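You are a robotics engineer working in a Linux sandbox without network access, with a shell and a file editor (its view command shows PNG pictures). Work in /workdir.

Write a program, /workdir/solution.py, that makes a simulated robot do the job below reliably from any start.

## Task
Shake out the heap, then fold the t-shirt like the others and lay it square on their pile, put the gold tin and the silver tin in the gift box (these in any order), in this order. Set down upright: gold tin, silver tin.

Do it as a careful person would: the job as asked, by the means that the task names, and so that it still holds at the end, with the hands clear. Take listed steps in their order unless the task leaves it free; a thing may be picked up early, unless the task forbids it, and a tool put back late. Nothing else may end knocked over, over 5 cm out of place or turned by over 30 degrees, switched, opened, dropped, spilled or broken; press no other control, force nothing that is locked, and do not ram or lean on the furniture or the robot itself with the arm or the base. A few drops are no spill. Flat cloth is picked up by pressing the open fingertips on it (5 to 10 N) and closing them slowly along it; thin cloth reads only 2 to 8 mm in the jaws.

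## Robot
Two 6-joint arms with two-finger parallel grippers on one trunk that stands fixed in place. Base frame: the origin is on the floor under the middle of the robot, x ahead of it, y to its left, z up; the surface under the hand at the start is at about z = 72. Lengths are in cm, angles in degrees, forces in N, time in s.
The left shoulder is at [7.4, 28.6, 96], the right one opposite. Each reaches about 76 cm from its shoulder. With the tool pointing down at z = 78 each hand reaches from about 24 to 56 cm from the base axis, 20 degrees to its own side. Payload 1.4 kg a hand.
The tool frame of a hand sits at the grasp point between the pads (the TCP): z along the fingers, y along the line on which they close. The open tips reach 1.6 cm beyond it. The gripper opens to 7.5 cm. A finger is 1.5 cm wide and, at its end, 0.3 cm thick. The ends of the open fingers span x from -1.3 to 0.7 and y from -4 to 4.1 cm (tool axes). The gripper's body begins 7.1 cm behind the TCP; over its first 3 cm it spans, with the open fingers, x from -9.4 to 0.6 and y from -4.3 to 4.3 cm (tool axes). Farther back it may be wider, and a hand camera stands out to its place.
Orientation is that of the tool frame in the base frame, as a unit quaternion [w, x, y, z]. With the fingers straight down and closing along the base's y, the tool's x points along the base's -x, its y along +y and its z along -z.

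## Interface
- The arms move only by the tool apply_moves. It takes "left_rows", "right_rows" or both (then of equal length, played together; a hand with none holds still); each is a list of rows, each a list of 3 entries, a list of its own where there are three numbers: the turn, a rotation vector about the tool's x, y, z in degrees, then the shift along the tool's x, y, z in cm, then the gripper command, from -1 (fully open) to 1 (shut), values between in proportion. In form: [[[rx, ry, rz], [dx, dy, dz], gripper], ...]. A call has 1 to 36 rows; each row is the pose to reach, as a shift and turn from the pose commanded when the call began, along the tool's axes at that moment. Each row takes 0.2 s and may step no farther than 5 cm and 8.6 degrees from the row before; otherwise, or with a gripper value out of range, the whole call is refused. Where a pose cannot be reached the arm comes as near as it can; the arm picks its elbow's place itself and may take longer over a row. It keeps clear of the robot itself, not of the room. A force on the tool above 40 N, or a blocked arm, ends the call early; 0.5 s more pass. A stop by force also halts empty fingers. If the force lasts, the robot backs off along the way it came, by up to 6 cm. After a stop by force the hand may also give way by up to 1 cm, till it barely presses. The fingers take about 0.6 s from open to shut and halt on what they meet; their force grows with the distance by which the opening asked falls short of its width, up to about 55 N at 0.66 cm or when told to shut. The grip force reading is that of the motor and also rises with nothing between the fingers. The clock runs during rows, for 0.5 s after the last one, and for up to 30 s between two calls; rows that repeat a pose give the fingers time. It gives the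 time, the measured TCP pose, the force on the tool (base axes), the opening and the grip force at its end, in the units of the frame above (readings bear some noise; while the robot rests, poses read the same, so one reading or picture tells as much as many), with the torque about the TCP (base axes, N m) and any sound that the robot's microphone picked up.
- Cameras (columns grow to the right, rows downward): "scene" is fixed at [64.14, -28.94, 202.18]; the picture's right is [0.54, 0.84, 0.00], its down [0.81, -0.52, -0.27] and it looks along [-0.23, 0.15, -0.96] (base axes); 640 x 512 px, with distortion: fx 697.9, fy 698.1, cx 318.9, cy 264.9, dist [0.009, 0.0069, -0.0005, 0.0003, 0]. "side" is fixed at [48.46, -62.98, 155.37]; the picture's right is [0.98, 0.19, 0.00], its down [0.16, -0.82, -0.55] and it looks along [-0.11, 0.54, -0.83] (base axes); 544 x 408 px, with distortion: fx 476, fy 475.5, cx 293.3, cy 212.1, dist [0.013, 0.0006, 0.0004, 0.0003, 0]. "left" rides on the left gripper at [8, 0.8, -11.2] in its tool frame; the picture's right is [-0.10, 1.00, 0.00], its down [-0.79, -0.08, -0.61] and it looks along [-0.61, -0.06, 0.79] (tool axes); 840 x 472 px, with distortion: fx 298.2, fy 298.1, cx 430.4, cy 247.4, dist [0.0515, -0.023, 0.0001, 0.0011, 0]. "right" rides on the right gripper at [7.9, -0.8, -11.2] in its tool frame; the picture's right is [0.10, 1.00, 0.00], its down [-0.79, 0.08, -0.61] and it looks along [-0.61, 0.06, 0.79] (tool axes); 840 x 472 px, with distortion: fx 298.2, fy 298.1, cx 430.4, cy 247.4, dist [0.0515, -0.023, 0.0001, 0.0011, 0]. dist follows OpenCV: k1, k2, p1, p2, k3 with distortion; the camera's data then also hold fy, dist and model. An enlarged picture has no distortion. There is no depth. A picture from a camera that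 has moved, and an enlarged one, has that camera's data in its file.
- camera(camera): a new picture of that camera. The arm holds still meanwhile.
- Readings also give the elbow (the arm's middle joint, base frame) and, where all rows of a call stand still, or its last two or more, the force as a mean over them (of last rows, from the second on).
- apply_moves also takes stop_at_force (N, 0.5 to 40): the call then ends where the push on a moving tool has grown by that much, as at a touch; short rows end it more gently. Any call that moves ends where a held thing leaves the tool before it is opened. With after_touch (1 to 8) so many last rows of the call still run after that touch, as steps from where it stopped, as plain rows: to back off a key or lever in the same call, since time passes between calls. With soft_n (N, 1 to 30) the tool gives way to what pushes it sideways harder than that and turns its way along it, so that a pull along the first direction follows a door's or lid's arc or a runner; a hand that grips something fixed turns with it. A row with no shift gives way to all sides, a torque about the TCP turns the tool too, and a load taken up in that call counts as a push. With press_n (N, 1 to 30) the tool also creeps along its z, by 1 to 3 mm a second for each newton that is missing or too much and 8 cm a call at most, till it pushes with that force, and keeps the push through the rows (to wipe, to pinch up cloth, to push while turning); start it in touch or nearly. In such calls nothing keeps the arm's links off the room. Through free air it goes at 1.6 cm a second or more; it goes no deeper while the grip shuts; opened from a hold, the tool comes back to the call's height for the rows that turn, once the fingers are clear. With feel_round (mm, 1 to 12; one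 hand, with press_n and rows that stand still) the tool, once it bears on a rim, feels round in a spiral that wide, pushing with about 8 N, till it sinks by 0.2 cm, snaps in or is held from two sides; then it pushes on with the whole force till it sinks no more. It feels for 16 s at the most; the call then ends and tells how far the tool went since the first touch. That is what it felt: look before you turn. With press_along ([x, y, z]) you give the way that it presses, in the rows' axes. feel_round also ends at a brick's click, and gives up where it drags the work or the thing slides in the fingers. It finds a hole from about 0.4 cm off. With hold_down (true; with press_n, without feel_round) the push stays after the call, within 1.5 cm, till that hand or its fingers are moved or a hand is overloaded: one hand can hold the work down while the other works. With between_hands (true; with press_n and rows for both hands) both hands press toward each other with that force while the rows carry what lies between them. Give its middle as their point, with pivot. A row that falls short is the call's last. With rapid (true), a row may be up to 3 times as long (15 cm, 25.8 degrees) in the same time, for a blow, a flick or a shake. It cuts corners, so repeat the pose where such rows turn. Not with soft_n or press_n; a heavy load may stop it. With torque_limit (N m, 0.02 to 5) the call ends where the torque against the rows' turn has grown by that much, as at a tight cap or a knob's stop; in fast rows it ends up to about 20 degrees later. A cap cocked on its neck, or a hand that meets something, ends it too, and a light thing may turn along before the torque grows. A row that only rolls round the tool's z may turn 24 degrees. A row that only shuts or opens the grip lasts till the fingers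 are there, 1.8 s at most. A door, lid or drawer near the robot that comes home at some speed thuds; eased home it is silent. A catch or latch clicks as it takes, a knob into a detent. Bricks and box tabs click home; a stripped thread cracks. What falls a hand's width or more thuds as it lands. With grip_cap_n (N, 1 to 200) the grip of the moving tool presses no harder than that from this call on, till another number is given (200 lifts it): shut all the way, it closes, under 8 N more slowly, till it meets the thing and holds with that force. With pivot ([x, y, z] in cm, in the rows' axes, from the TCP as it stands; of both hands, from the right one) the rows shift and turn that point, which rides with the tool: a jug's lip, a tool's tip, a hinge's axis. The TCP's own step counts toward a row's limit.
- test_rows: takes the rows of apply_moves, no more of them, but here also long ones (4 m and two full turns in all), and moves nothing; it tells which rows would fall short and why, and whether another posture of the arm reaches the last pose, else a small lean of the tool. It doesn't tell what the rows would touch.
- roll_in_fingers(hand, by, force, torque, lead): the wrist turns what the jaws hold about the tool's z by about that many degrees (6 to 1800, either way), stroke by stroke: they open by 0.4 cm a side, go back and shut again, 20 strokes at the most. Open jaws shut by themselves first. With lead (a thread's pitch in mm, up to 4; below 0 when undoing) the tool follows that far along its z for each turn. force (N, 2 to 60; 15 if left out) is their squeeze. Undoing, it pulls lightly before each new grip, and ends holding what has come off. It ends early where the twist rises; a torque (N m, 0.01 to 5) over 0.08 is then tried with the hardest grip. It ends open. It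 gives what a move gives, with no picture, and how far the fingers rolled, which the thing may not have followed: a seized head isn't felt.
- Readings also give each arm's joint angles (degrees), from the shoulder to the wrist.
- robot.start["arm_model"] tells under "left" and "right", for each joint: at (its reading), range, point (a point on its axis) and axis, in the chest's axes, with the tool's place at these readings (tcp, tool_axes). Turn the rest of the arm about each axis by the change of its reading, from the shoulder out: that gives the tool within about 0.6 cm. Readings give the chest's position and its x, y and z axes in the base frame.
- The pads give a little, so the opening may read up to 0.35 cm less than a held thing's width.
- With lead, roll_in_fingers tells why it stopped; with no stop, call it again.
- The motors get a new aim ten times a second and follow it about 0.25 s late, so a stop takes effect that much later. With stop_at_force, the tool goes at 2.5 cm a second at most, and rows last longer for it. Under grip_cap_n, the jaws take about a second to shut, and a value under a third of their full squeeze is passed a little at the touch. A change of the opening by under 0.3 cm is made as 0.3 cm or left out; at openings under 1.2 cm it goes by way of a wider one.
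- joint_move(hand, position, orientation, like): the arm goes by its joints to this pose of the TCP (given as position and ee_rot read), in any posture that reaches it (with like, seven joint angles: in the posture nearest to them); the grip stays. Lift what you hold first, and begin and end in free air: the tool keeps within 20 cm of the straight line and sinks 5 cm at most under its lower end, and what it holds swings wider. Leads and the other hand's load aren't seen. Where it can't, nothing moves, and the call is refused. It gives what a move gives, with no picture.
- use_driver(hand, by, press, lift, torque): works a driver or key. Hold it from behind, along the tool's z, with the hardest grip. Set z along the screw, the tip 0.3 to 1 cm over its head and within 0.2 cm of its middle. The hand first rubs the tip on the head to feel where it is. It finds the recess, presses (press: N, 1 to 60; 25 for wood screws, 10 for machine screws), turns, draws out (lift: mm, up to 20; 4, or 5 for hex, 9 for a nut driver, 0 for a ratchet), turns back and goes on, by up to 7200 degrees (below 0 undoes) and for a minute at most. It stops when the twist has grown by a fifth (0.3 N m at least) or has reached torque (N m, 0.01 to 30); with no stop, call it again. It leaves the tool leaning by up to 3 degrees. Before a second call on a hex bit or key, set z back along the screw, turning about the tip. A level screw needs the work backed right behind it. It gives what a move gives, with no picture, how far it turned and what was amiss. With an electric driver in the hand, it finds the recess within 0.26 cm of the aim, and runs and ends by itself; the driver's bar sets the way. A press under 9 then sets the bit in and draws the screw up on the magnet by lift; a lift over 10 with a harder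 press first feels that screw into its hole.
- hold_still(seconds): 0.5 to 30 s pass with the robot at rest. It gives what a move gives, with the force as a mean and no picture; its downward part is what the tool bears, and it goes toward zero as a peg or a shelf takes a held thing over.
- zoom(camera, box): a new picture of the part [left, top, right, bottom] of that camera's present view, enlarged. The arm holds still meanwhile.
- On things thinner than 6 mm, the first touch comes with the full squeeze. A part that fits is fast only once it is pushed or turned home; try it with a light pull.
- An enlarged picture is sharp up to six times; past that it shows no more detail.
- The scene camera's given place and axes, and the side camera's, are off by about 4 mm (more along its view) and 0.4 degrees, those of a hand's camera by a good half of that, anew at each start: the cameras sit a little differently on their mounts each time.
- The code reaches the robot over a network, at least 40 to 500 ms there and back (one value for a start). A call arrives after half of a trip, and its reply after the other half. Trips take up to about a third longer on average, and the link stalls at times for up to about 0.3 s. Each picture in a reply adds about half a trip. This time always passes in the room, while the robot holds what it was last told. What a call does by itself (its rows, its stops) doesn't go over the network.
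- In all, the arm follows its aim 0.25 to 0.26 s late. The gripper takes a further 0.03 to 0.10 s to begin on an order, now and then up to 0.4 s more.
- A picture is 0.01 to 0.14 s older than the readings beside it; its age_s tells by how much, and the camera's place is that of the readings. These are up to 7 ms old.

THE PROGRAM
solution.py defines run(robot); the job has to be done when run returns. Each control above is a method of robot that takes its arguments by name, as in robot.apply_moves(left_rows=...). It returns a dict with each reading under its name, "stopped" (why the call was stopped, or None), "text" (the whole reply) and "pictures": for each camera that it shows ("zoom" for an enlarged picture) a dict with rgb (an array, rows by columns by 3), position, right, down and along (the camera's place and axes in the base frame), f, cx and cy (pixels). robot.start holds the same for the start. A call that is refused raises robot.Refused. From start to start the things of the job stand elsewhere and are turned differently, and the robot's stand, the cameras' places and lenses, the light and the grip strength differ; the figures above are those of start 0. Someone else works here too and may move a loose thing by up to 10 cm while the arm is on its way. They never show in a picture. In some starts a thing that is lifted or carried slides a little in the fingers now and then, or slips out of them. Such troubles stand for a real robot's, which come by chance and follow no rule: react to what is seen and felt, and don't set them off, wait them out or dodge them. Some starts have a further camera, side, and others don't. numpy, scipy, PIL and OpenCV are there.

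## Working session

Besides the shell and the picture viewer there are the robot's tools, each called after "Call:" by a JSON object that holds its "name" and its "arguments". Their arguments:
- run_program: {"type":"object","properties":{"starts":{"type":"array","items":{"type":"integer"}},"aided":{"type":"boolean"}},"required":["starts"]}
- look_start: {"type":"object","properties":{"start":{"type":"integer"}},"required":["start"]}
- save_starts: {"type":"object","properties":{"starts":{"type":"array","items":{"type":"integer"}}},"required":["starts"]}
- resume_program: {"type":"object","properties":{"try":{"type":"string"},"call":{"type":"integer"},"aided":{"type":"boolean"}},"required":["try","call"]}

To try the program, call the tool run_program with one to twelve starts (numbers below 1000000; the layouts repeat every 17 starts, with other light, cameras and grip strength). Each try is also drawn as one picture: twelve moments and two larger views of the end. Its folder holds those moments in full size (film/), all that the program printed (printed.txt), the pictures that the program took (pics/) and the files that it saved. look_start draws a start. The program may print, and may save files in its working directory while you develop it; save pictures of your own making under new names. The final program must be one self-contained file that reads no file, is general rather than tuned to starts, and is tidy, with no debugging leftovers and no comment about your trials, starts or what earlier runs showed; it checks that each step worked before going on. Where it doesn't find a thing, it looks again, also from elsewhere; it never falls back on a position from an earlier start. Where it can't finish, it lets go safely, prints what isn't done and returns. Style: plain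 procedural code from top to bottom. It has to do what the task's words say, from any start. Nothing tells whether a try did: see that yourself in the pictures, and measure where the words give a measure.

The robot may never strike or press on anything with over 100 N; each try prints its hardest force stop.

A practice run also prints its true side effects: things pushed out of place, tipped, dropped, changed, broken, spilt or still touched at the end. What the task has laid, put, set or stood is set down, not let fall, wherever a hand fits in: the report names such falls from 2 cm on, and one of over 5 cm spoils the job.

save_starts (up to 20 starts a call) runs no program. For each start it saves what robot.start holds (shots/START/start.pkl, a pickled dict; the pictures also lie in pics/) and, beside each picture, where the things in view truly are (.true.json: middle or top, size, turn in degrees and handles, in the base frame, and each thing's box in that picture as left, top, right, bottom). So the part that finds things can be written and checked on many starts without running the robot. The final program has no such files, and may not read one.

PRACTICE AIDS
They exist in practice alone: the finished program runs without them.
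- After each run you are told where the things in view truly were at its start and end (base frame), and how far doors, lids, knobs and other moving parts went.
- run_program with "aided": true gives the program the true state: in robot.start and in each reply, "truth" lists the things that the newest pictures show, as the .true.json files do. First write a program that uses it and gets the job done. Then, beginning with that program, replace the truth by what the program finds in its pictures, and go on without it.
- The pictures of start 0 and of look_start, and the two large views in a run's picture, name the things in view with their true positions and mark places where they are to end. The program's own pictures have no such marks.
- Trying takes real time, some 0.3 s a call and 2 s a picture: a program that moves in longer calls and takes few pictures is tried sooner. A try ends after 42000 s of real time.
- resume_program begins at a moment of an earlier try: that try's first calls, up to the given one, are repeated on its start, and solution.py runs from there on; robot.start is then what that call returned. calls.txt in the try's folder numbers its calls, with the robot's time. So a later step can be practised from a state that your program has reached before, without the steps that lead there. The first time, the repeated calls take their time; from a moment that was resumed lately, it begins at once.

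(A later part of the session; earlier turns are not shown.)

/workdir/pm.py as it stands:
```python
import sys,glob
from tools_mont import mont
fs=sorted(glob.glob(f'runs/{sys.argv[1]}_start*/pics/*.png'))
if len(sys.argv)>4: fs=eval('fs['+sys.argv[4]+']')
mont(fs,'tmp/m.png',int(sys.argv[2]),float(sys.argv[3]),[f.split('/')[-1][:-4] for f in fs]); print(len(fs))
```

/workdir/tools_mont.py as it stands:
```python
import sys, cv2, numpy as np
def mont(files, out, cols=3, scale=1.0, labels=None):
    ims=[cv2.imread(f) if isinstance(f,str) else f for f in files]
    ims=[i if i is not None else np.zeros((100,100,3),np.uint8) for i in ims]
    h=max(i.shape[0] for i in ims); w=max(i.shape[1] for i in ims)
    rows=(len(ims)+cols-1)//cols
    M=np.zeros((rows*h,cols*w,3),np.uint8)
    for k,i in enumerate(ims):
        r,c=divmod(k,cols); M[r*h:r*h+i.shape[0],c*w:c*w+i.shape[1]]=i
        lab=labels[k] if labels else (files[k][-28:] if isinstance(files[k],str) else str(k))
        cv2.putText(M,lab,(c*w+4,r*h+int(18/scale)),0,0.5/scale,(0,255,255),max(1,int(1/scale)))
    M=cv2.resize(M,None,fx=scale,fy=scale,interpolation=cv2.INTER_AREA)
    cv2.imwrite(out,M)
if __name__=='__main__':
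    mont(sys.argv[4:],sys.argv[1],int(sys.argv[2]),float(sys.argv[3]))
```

```bash
cd /workdir; cut -c1-240 runs/020_start11/log.txt; python3 pm.py 020 3 0.7 1:
```

```text
1  t=167.2 real 11 n 6  l [42.0, -2.0, 78.0] b-12 t0 err[-0.5, 0.5, 1.2] 1deg F[-2.4, 1.5, 0.0] w0.26 | r [42.0, -32.0, 78.0] b12 t0 err[-0.2, -0.1, 0.6] 2deg F[-1.1, -0.6, 0.3] w0.29
2 let_go t=168.0 real 16 n 1  l [41.5, -1.5, 79.4] b-12 t0 err[0.2, 0.1, -0.2] 1deg F[-0.4, 0.6, -1.1] w2.94 | r [41.8, -32.1, 78.9] b12 t0 err[0.1, -0.2, -0.2] 1deg F[-1.0, -0.6, -0.7] w2.99
3 let_go t=171.2 real 23 n 13  l [28.0, 40.0, 100.0] b24 t0 err[0.2, -0.4, 0.0] 2deg F[-0.5, 0.1, -0.9] w2.94 | r [22.0, -54.0, 100.0] b-56 t0 err[0.3, -0.3, -0.0] 1deg F[0.1, 0.3, -1.0] w2.99
4 see camera scene [[44, -32, 75], [44, 0, 73], [50, 4, 74], [44, -37, 73]] neck [56.5, -16.8, 72.2] open 0.51
fit 84.66 [57.2, -18.4] 45.91 [53.1, -6.0] [51.4, -29.9]
5 pinch t=175.0 real 25 n 14  l [52.5, -5.5, 77.7] b-37 t28 err[0.6, 0.7, 1.0] 2deg F[-0.5, 0.5, 0.2] w2.94 | r [51.4, -29.9, 77.9] b0 t0 err[0.3, 0.1, 0.8] 1deg F[2.1, 0.7, -0.1] w2.99
6 pinch t=183.8 real 70 n 13  l [52.5, -5.5, 75.7] b-37 t28 err[0.2, -0.2, -0.8] 2deg F[0.5, -0.1, 1.8] w0.18 | r [51.4, -29.9, 75.9] b0 t0 err[-0.8, 0.3, -1.6] 2deg F[2.8, -0.4, 0.0] w0.34
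7  t=186.8 real 87 n 12  l [48.0, 0.0, 124.0] b-8 t72 err[-1.0, -0.7, -0.1] 1deg F[-1.8, 2.7, -1.4] w0.18 | r [48.0, -26.0, 124.0] b8 t58 err[0.6, -0.6, 0.2] 1deg F[-0.5, 0.9, -2.6] w0.34
tension -1.8 26.03
8 shake t=188.9 real 97 n 4  l [48.0, 0.0, 124.0] b-8 t72 err[-0.8, -0.5, -0.1] 1deg F[-0.6, 1.3, -2.1] w0.18 | r [48.0, -26.0, 124.0] b8 t58 err[0.3, -0.1, 0.2] 1deg F[-1.6, -0.8, -2.6] w0.34
9  camera side
10  t=191.1 real 107 n 6  l [36.0, 0.0, 121.0] b-8 t58 err[0.3, -0.5, -0.6] 2deg F[1.0, -1.6, 1.0] w0.18 | r [36.0, -26.0, 121.0] b8 t44 err[0.4, -0.2, 0.5] 1deg F[1.2, 0.2, 0.3] w0.34
11  t=195.0 real 123 n 16  l [60.0, 0.0, 93.0] b-8 t44 err[-0.5, 0.4, 0.7] 1deg F[0.1, 0.1, 0.5] w0.18 | r [60.0, -26.0, 93.0] b8 t26 err[-0.6, 0.7, 0.3] 1deg F[0.7, 0.9, -0.3] w0.34
12  camera side
13  t=198.2 real 141 n 11  l [40.0, -0.7, 75.5] b-8 t0 err[0.3, 0.6, -0.5] 0deg F[-0.5, 0.6, 0.7] w0.18 | r [40.0, -25.3, 75.5] b8 t0 err[0.5, -0.3, -0.5] 2deg F[0.7, 0.1, -0.2] w0.34
14 let_go t=199.6 real 151 n 1  l [40.3, -0.1, 75.3] b-8 t0 err[-0.3, 0.3, -0.2] 1deg F[-0.2, 0.8, 0.2] w2.99 | r [40.5, -25.5, 75.3] b8 t0 err[-0.3, -0.4, -0.3] 1deg F[0.4, 0.5, 0.0] w3.04
15 let_go t=202.8 real 160 n 13  l [28.0, 40.0, 100.0] b24 t0 err[0.2, -0.5, 0.7] 1deg F[-1.2, -0.8, -1.1] w2.99 | r [22.0, -54.0, 100.0] b-56 t0 err[0.4, -0.3, 0.4] 1deg F[-0.5, 0.5, -0.9] w3.04
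16 see camera scene [[31, -30, 65], [33, 2, 65], [49, 10, 72], [46, -32, 73]] neck [43.5, -11.7, 73.6] open 0.44
17  camera side
5
```

View /workdir/tmp/m.png

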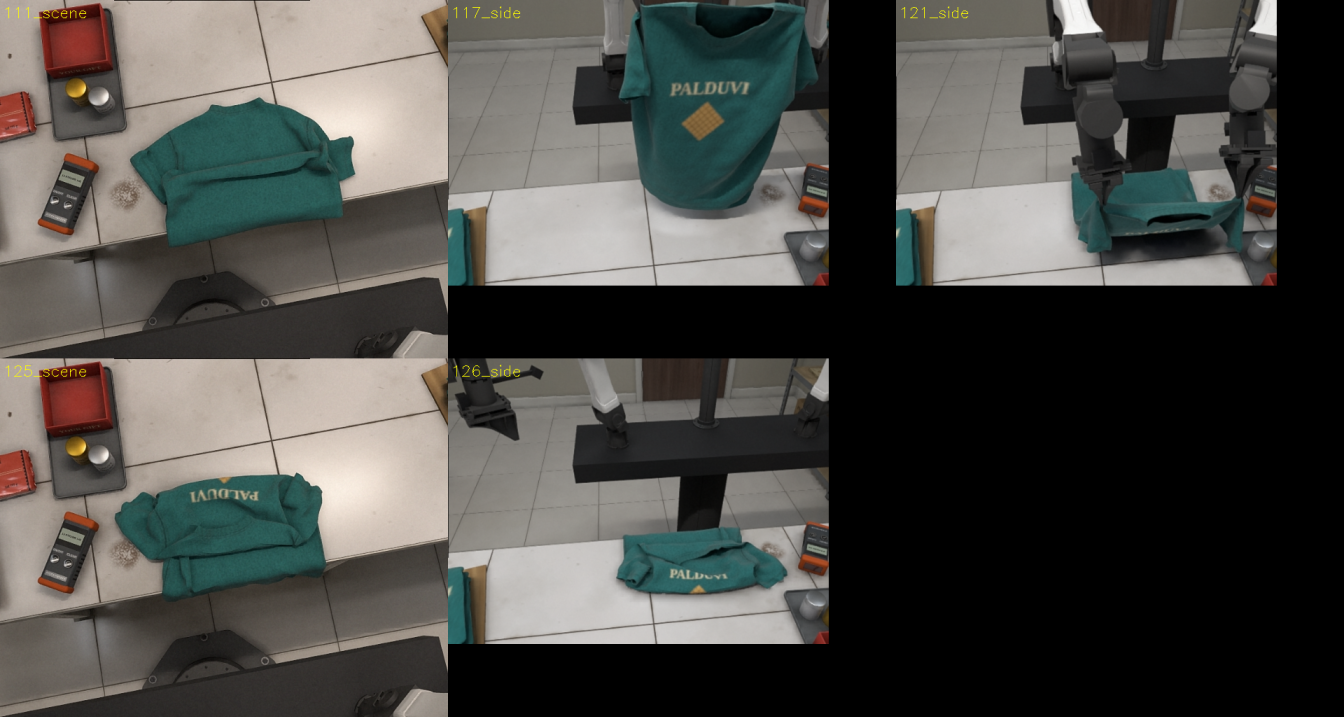

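```bash
cd /workdir; ls; ls src; wc -l src/*
```

```text
__pycache__
dev.py
dry.py
e1.py
e2.py
e3.py
e4.py
kin.py
mk.sh
pics
pm.py
runs
shots
solution.py
src
start0
tl.py
tmp
tools_mont.py
vm.py
xlib.py
a_motion.py
b2_fit.py
b_vision.py
c_cloth.py
e10.py
e11.py
e12.py
e13.py
e14.py
e15.py
e16.py
e5.py
e6.py
e7.py
e8.py
e9.py
x_debug.py
  206 src/a_motion.py
   95 src/b2_fit.py
   61 src/b_vision.py
   52 src/c_cloth.py
   23 src/e10.py
   37 src/e11.py
   32 src/e12.py
   36 src/e13.py
   38 src/e14.py
   26 src/e15.py
   31 src/e16.py
  119 src/e5.py
   18 src/e6.py
   16 src/e7.py
   35 src/e8.py
   36 src/e9.py
   53 src/x_debug.py
  914 total
```

```bash
cd /workdir; cat src/a_motion.py src/b_vision.py src/b2_fit.py
```

```text
import math

import cv2
import numpy as np
from scipy.spatial.transform import Rotation

TABLE = 72.0
HANDS = ('left', 'right')
SIDE = {'left': 1, 'right': -1}
OTHER = {'left': 'right', 'right': 'left'}
JOINT_LOW = (-148, -88, 2, -88, 2, -118)
JOINT_HIGH = (173, 118, 175, 88, 178, 118)
UPPER_ARM, FOREARM = 26.4, 25.22
JOINT_STIFFNESS = np.array([8000, 8000, 1000])  # shoulder, elbow, wrist in N cm per radian

# A hand's pose is [x, y, z, bearing, tilt, roll, opening]: the fingers lean by
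# tilt from straight down toward the bearing; with roll 0 the jaws close level.
X, Y, Z, BEARING, TILT, ROLL, OPENING = range(7)
aimed = {}
reading = {}


class Failed(Exception):
    pass


# ---------------------------------------------------------------- geometry

def unit(degrees):
    return np.array([math.cos(math.radians(degrees)), math.sin(math.radians(degrees))])


def heading(v):
    return math.degrees(math.atan2(v[1], v[0]))


def wrap(degrees, period=360.0):
    return (degrees + period / 2) % period - period / 2


def tool_axes(bearing, tilt, roll):
    cb, sb, ct, st, cr, sr = (f(math.radians(a)) for a in (bearing, tilt, roll) for f in (math.cos, math.sin))
    x, y = (-ct * cb, -ct * sb, -st), (-sb, cb, 0.0)
    return ([cr * a - sr * b for a, b in zip(x, y)], [cr * b + sr * a for a, b in zip(x, y)],
            [st * cb, st * sb, -ct])


def rotation(pose):
    return np.array(tool_axes(*pose[BEARING:OPENING])).T


def posture(hand, pose):
    """The joint angles at a pose in radians, and the cm left to the stretched arm."""
    side = SIDE[hand]
    x, _, z = tool_axes(*pose[BEARING:OPENING])
    wrist = [pose[i] - 4.4 * x[i] - 16.63 * z[i] - o for i, o in enumerate((6, 30 * side, 96))]
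    swing = math.atan2(wrist[1], wrist[0])
    c, s = math.cos(swing), math.sin(swing)
    sideways = math.asin(max(-1, min(1, c * z[1] - s * z[0])))
    pitch = math.atan2(-z[2], c * z[0] + s * z[1])
    pitch += 2 * math.pi * (pitch < -math.pi / 2)
    out = math.hypot(wrist[0], wrist[1]) - 7.4 * math.cos(pitch) - 2
    up = wrist[2] + 7.4 * math.sin(pitch)
    spare = UPPER_ARM + FOREARM - math.hypot(out, up)
    span = min(max(math.hypot(out, up), 2.0), UPPER_ARM + FOREARM - 1e-6)
    shoulder = math.atan2(out, up) - math.acos((UPPER_ARM ** 2 + span ** 2 - FOREARM ** 2) / (2 * UPPER_ARM * span))
    elbow = math.pi + 0.24 - math.acos((UPPER_ARM ** 2 + FOREARM ** 2 - span ** 2) / (2 * UPPER_ARM * FOREARM))
    x0 = (-math.sin(pitch) * c, -math.sin(pitch) * s, -math.cos(pitch))
    y0 = (z[1] * x0[2] - z[2] * x0[1], z[2] * x0[0] - z[0] * x0[2], z[0] * x0[1] - z[1] * x0[0])
    roll = math.atan2(sum(a * b for a, b in zip(x, y0)), sum(a * b for a, b in zip(x, x0)))
    return (-side * swing, shoulder, elbow, pitch - shoulder - elbow + math.pi / 2,
            math.pi / 2 + side * sideways, -side * roll), spare


def joint_margin(hand, pose):
    """Degrees left to the nearest joint limit or to the stretched arm."""
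    joints, spare = posture(hand, pose)
    return min(5 * spare, *(min(math.degrees(q) - low, high - math.degrees(q))
                            for q, low, high in zip(joints, JOINT_LOW, JOINT_HIGH)))


def pressing(hand, pose, force):
    """The pose to command so that the soft arm stays at this one and presses down with that force."""
    (swing, shoulder, elbow, wrist, _, _), _ = posture(hand, pose)
    along = unit(-SIDE[hand] * math.degrees(swing))
    tcp = np.array([(pose[:2] - (6, 30 * SIDE[hand])) @ along, pose[Z]])
    joints = np.cumsum([(2, 96), UPPER_ARM * np.array([math.sin(shoulder), math.cos(shoulder)]),
                        FOREARM * np.array([math.sin(shoulder + elbow - 0.24), math.cos(shoulder + elbow - 0.24)])], 0)
    arms = tcp - joints
    turns = force * arms[:, 0] / JOINT_STIFFNESS
    command = shifted(pose, (*(along * (turns @ arms[:, 1])), -turns @ arms[:, 0]))
    command[TILT] -= math.degrees(turns.sum())
    return command


def outward(hand, point):
    return heading((point[0] - 6, point[1] - 30 * SIDE[hand]))


def with_reach(hand, pose, margin=6):
    """The pose with the nearest tilt that the arm reaches, or None."""
    trial = [float(v) for v in pose]
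    for change in range(0, 111, 2):
        for tilt in (pose[TILT] + change, pose[TILT] - change):
            trial[TILT] = tilt
            if -10 <= tilt <= 110 and joint_margin(hand, trial) > margin:
                return np.array(trial)
    return None


def at(hand, point, bearing=None, tilt=0, roll=0, opening=None):
    pose = np.array([*point, outward(hand, point) if bearing is None else bearing, tilt, roll,
                     np.nan if opening is None else opening], float)
    reached = with_reach(hand, pose)
    return pose if reached is None else reached


def shifted(pose, by=(0, 0, 0), opening=None):
    pose = np.array(pose, float)
    pose[:3] += by
    if opening is not None:
        pose[OPENING] = opening
    return pose


# ------------------------------------------------------------------ motion

def position(hand):
    return np.array(reading[hand + '_position'], float)


def gap(hand):
    return reading[hand + '_grip_width']


def take_measured_pose(hand):
    w, x, y, z = reading[hand + '_ee_rot']
    axes = Rotation.from_quat([x, y, z, w]).as_matrix()
    tilt = math.degrees(math.acos(np.clip(-axes[2, 2], -1, 1)))
    bearing = heading(axes[:2, 2])
    plain = np.array(tool_axes(bearing, tilt, 0))
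    roll = math.degrees(math.atan2(-axes[:, 0] @ plain[1], axes[:, 0] @ plain[0]))
    if tilt < 4:
        bearing, tilt, roll = heading(-axes[:2, 0]), 0, 0
    opening = aimed[hand][OPENING] if hand in aimed else gap(hand)
    aimed[hand] = np.array([*position(hand), bearing, tilt, roll, opening])


def play(robot, rows, **options):
    """Plays one pose a row for each hand; False if the rows were cut short."""
    count = len(next(iter(rows.values())))
    for first in range(0, count, 36):
        arguments = {}
        for hand, poses in rows.items():
            base = rotation(aimed[hand]).T
            arguments[hand + '_rows'] = [
                [Rotation.from_matrix(base @ rotation(p)).as_rotvec(degrees=True).tolist(),
                 (base @ (p[:3] - aimed[hand][:3])).tolist(), float(np.clip(1 - p[OPENING] / 3.75, -1, 1))]
                for p in poses[first:first + 36]]
            aimed[hand] = poses[first:first + 36][-1].copy()
        reading.update(robot.apply_moves(**arguments, **options))
        astray = any(np.linalg.norm(position(hand) - aimed[hand][:3]) > 9 for hand in rows)
        if reading['stopped'] or astray:
            for hand in rows:
                turning = astray or np.abs(rows[hand][first] - aimed[hand])[BEARING:OPENING].max() > 1
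                if turning:
                    take_measured_pose(hand)
                aimed[hand][:3] = position(hand)
            return False
    return True


def plan(legs, step, turn):
    """Rows along straight legs, each a dict of poses, with the tilt kept within reach."""
    hands = [hand for hand in HANDS if any(hand in leg for leg in legs)]
    now = {hand: aimed[hand] for hand in hands}
    rows = {hand: [] for hand in hands}
    for leg in legs:
        goal = {hand: np.where(np.isnan(leg.get(hand, now[hand])), now[hand], leg.get(hand, now[hand]))
                for hand in hands}
        parts = 1 + int(max(np.abs((goal[h] - now[h])[:OPENING] / [3, 3, 3, 8, 8, 8]).max() for h in hands))
        tracks, effort = {}, np.zeros(parts)
        for hand in hands:
            track = np.linspace(now[hand], goal[hand], parts + 1)
            for pose in track[1:]:
                reached = with_reach(hand, pose, 3)
                if reached is not None:
                    pose[TILT] = reached[TILT]
            turns = Rotation.from_matrix([rotation(pose) for pose in track])
            effort = np.maximum(effort, np.maximum(np.linalg.norm(np.diff(track[:, :3], axis=0), axis=1) / step,
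                                                   np.degrees((turns[:-1].inv() * turns[1:]).magnitude()) / turn))
            tracks[hand] = track
        effort = np.concatenate([[0], np.cumsum(effort + 1e-6)])
        moments = np.linspace(0, effort[-1], max(int(math.ceil(effort[-1])), leg.get('rows', 1)) + 1)[1:]
        for hand in hands:
            rows[hand] += list(np.stack([np.interp(moments, effort, column) for column in tracks[hand].T], 1))
            now[hand] = tracks[hand][-1]
    return rows


def move(robot, *legs, step=4.7, turn=7.9, **options):
    """Moves along the legs from where the hands are read to be, which takes out the arms' sag."""
    for hand in HANDS:
        if any(hand in leg for leg in legs):
            aimed[hand][:3] = position(hand)
    return play(robot, plan(legs, step, turn), **options)


# ------------------------------------------------------------------ vision

PIXELS = 4
MAP_X, MAP_Y = np.meshgrid(np.arange(-40, 100, 1 / PIXELS), np.arange(-110, 70, 1 / PIXELS), indexing='ij')
MAP = np.stack([MAP_X, MAP_Y], -1).astype(np.float32)


def project(picture, points):
    offset = np.asarray(points, np.float32) - np.float32(picture['position'])
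    depth = offset @ np.float32(picture['along'])
    depth = np.where(depth < 1, np.nan, depth)
    x, y = offset @ np.float32(picture['right']) / depth, offset @ np.float32(picture['down']) / depth
    k1, k2, p1, p2, k3 = picture.get('dist', (0, 0, 0, 0, 0))
    r2 = x * x + y * y
    scale = np.where(r2 > 3.2, np.nan, 1 + r2 * (k1 + r2 * (k2 + r2 * k3)))
    u = x * scale + 2 * p1 * x * y + p2 * (r2 + 2 * x * x)
    v = y * scale + p1 * (r2 + 2 * y * y) + 2 * p2 * x * y
    return np.stack([picture['cx'] + picture['f'] * u, picture['cy'] + picture.get('fy', picture['f']) * v], -1)


def balanced(picture):
    """The colours scaled so that the light table is white."""
    rgb = cv2.GaussianBlur(picture['rgb'], (0, 0), 0.7).astype(np.float32)
    sample = rgb[::4, ::4].reshape(-1, 3)
    sample = sample[sample.min(1) > 0.6 * sample.max(1)]
    light = sample[sample.sum(1) >= np.percentile(sample.sum(1), 60)]
    return rgb / np.median(light, 0)


def top_view(picture, z):
    """The picture as a map of the level z; black where it shows nothing."""
    pixels = project(picture, np.dstack([MAP, np.full_like(MAP[..., 0], z)]))
    return cv2.remap(balanced(picture), np.nan_to_num(pixels, nan=-99).astype(np.float32), None, cv2.INTER_LINEAR)


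def teal(rgb):
    r, g, b = rgb[..., 0], rgb[..., 1], rgb[..., 2]
    return (g - r > 0.18 * (g + r)) & (b > 0.8 * g) & (b < 1.2 * g) & (g > 0.05)


def disc(radius):
    size = 2 * int(round(radius * PIXELS)) + 1
    return cv2.getStructuringElement(cv2.MORPH_ELLIPSE, (size, size))


def morph(mask, operation, radius):
    return cv2.morphologyEx(mask.astype(np.uint8), operation, disc(radius)) > 0


def patches(mask, least):
    """The connected patches of at least that area, largest first, with their holes filled."""
    outlines = cv2.findContours(mask.astype(np.uint8), cv2.RETR_EXTERNAL, cv2.CHAIN_APPROX_NONE)[0]
    outlines = [o for o in outlines if cv2.contourArea(o) >= least * PIXELS ** 2]
    return [cv2.drawContours(np.zeros(mask.shape, np.uint8), [o], -1, 1, -1) > 0
            for o in sorted(outlines, key=cv2.contourArea, reverse=True)]


def snap(robot, camera):
    return robot.camera(camera=camera)['pictures'][camera]


# The flat shirt: across from its middle line, and down from the collar.
HALF_OUTLINE = [(0, 0.9), (3.3, 0.7), (5.1, 0), (6, 1.2), (14, 4.6), (26, 11.6), (21, 20.9), (17.3, 20.5), (17.3, 48)]
OUTLINE = np.array(HALF_OUTLINE + [(-u, v) for u, v in HALF_OUTLINE[:0:-1]])


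def along_outline(corners, step):
    """Evenly spaced points of a closed outline and the direction in which each faces outward."""
    closed = np.vstack([corners, corners[:1]]).astype(float)
    run = np.concatenate([[0], np.cumsum(np.linalg.norm(np.diff(closed, axis=0), axis=1))])
    stations = np.arange(0, run[-1], step)
    points, before, after = (np.stack([np.interp((stations + d) % run[-1], run, c) for c in closed.T], 1)
                             for d in (0, -0.8, 0.8))
    sense = np.sign(np.sum(closed[:-1, 0] * closed[1:, 1] - closed[1:, 0] * closed[:-1, 1]))
    ahead = after - before
    return points, np.degrees(np.arctan2(-sense * ahead[:, 0], sense * ahead[:, 1]))


def sample(image, points):
    index = np.round((np.asarray(points) - MAP[0, 0]) * PIXELS).astype(int)
    return image[np.clip(index[..., 0], 0, image.shape[0] - 1), np.clip(index[..., 1], 0, image.shape[1] - 1)]


def outline_of(mask):
    outline = max(cv2.findContours(mask.astype(np.uint8), cv2.RETR_EXTERNAL, cv2.CHAIN_APPROX_NONE)[0], key=len)
    return MAP[outline[:, 0, 1], outline[:, 0, 0]]


def turned(points, degrees):
    c, s = unit(degrees)
    return np.asarray(points, float) @ np.array([[c, s], [-s, c]])


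def directions(degrees):
    return np.stack([np.cos(np.radians(degrees)), np.sin(np.radians(degrees))], -1)


def arm_shadow(picture, z):
    """The part of the map that the arms hide from this camera."""
    shadow = np.zeros(MAP_X.shape, np.uint8)
    eye = np.array(picture['position'])
    for hand in HANDS:
        axes = rotation(aimed[hand])
        wrist = position(hand) - 4.4 * axes[:, 0] - 16.6 * axes[:, 2]
        chain = [(6, 30 * SIDE[hand], 96), reading[hand + '_elbow'], wrist + (0, 0, 5), wrist]
        for point in np.vstack([np.linspace(a, b, 10) for a, b in zip(chain, chain[1:])]):
            scale = (eye[2] - z) / max(eye[2] - point[2], 10)
            row, column = (eye[:2] + (point[:2] - eye[:2]) * scale - MAP[0, 0]) * PIXELS
            cv2.circle(shadow, (int(column), int(row)), int(5.5 * scale * PIXELS), 1, -1)
    return shadow > 0


def fit_shirt(cloth, bare, flat_from, angles=range(0, 360, 5)):
    """Lays the flat outline on the part of the cloth beyond x = flat_from."""
    edge, facing = along_outline(outline_of(cloth), 0.7)
    trusted = (sample(bare, edge + 1.2 * directions(facing)) | sample(bare, edge + 2.2 * directions(facing)))
    trusted &= edge[:, 0] > flat_from
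    edge, facing = edge[trusted], facing[trusted]
    if len(edge) < 20:
        return None
    model, model_facing = along_outline(OUTLINE, 0.7)
    grid = np.stack(np.meshgrid(np.arange(-26, 27), np.arange(0, 49)), -1).reshape(-1, 2)
    inside = grid[[cv2.pointPolygonTest(np.float32(OUTLINE), (float(u), float(v)), True) > 0.8 for u, v in grid]]
    differences = facing[:, None] - model_facing

    def judged(angle, origin):
        for reach in (2.5, 2, 1.5, 1.2, 1.2):
            placed = turned(model, angle) + origin
            distances = np.linalg.norm(edge[:, None] - placed, axis=2) + 99 * (abs(wrap(differences - angle)) > 35)
            nearest, distance = distances.argmin(1), distances.min(1)
            near = distance < reach
            normal, offset = directions(model_facing[nearest[near]] + angle), edge[near] - placed[nearest[near]]
            pivot = edge.mean(0)
            lever = placed[nearest[near]] - pivot
            rows = np.column_stack([normal, lever[:, 0] * normal[:, 1] - lever[:, 1] * normal[:, 0]])
            change = np.linalg.solve(rows.T @ rows + np.diag([1, 1, 100]), rows.T @ np.sum(normal * offset, 1))
            angle += math.degrees(change[2])
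            origin = pivot + turned(origin - pivot, math.degrees(change[2])) + change[:2]
        body = turned(inside, angle) + origin
        missing = np.sum(sample(bare, body) & (body[:, 0] > flat_from))
        matched = 0.7 * np.sum(np.exp(-0.5 * (distance / 1.2) ** 2))
        return {'angle': angle, 'origin': origin, 'score': matched - 0.15 * missing, 'missing': missing,
                'share': np.mean(distance < 1.6), 'seen': model[nearest[distance < 1.6]]}

    guesses = []
    for angle in angles:
        i, j = np.nonzero(abs(wrap(differences - angle)) < 20)
        votes = edge[i] - turned(model[j], angle) + (60, 150)
        tally = np.histogram2d(*votes.T, bins=(200, 260), range=((0, 200), (0, 260)))[0]
        tally = cv2.GaussianBlur(tally.astype(np.float32), (0, 0), 1.2)
        best = np.unravel_index(tally.argmax(), tally.shape)
        guesses.append((tally.max(), angle, np.array(best) - (59.5, 149.5)))
    peaks = [g for k, g in enumerate(guesses) if g[0] >= max(guesses[k - 1][0], guesses[(k + 1) % len(guesses)][0])]
    return max((judged(*g[1:]) for g in sorted(peaks, key=lambda g: -g[0])[:8]), key=lambda fit: fit['score'])
```

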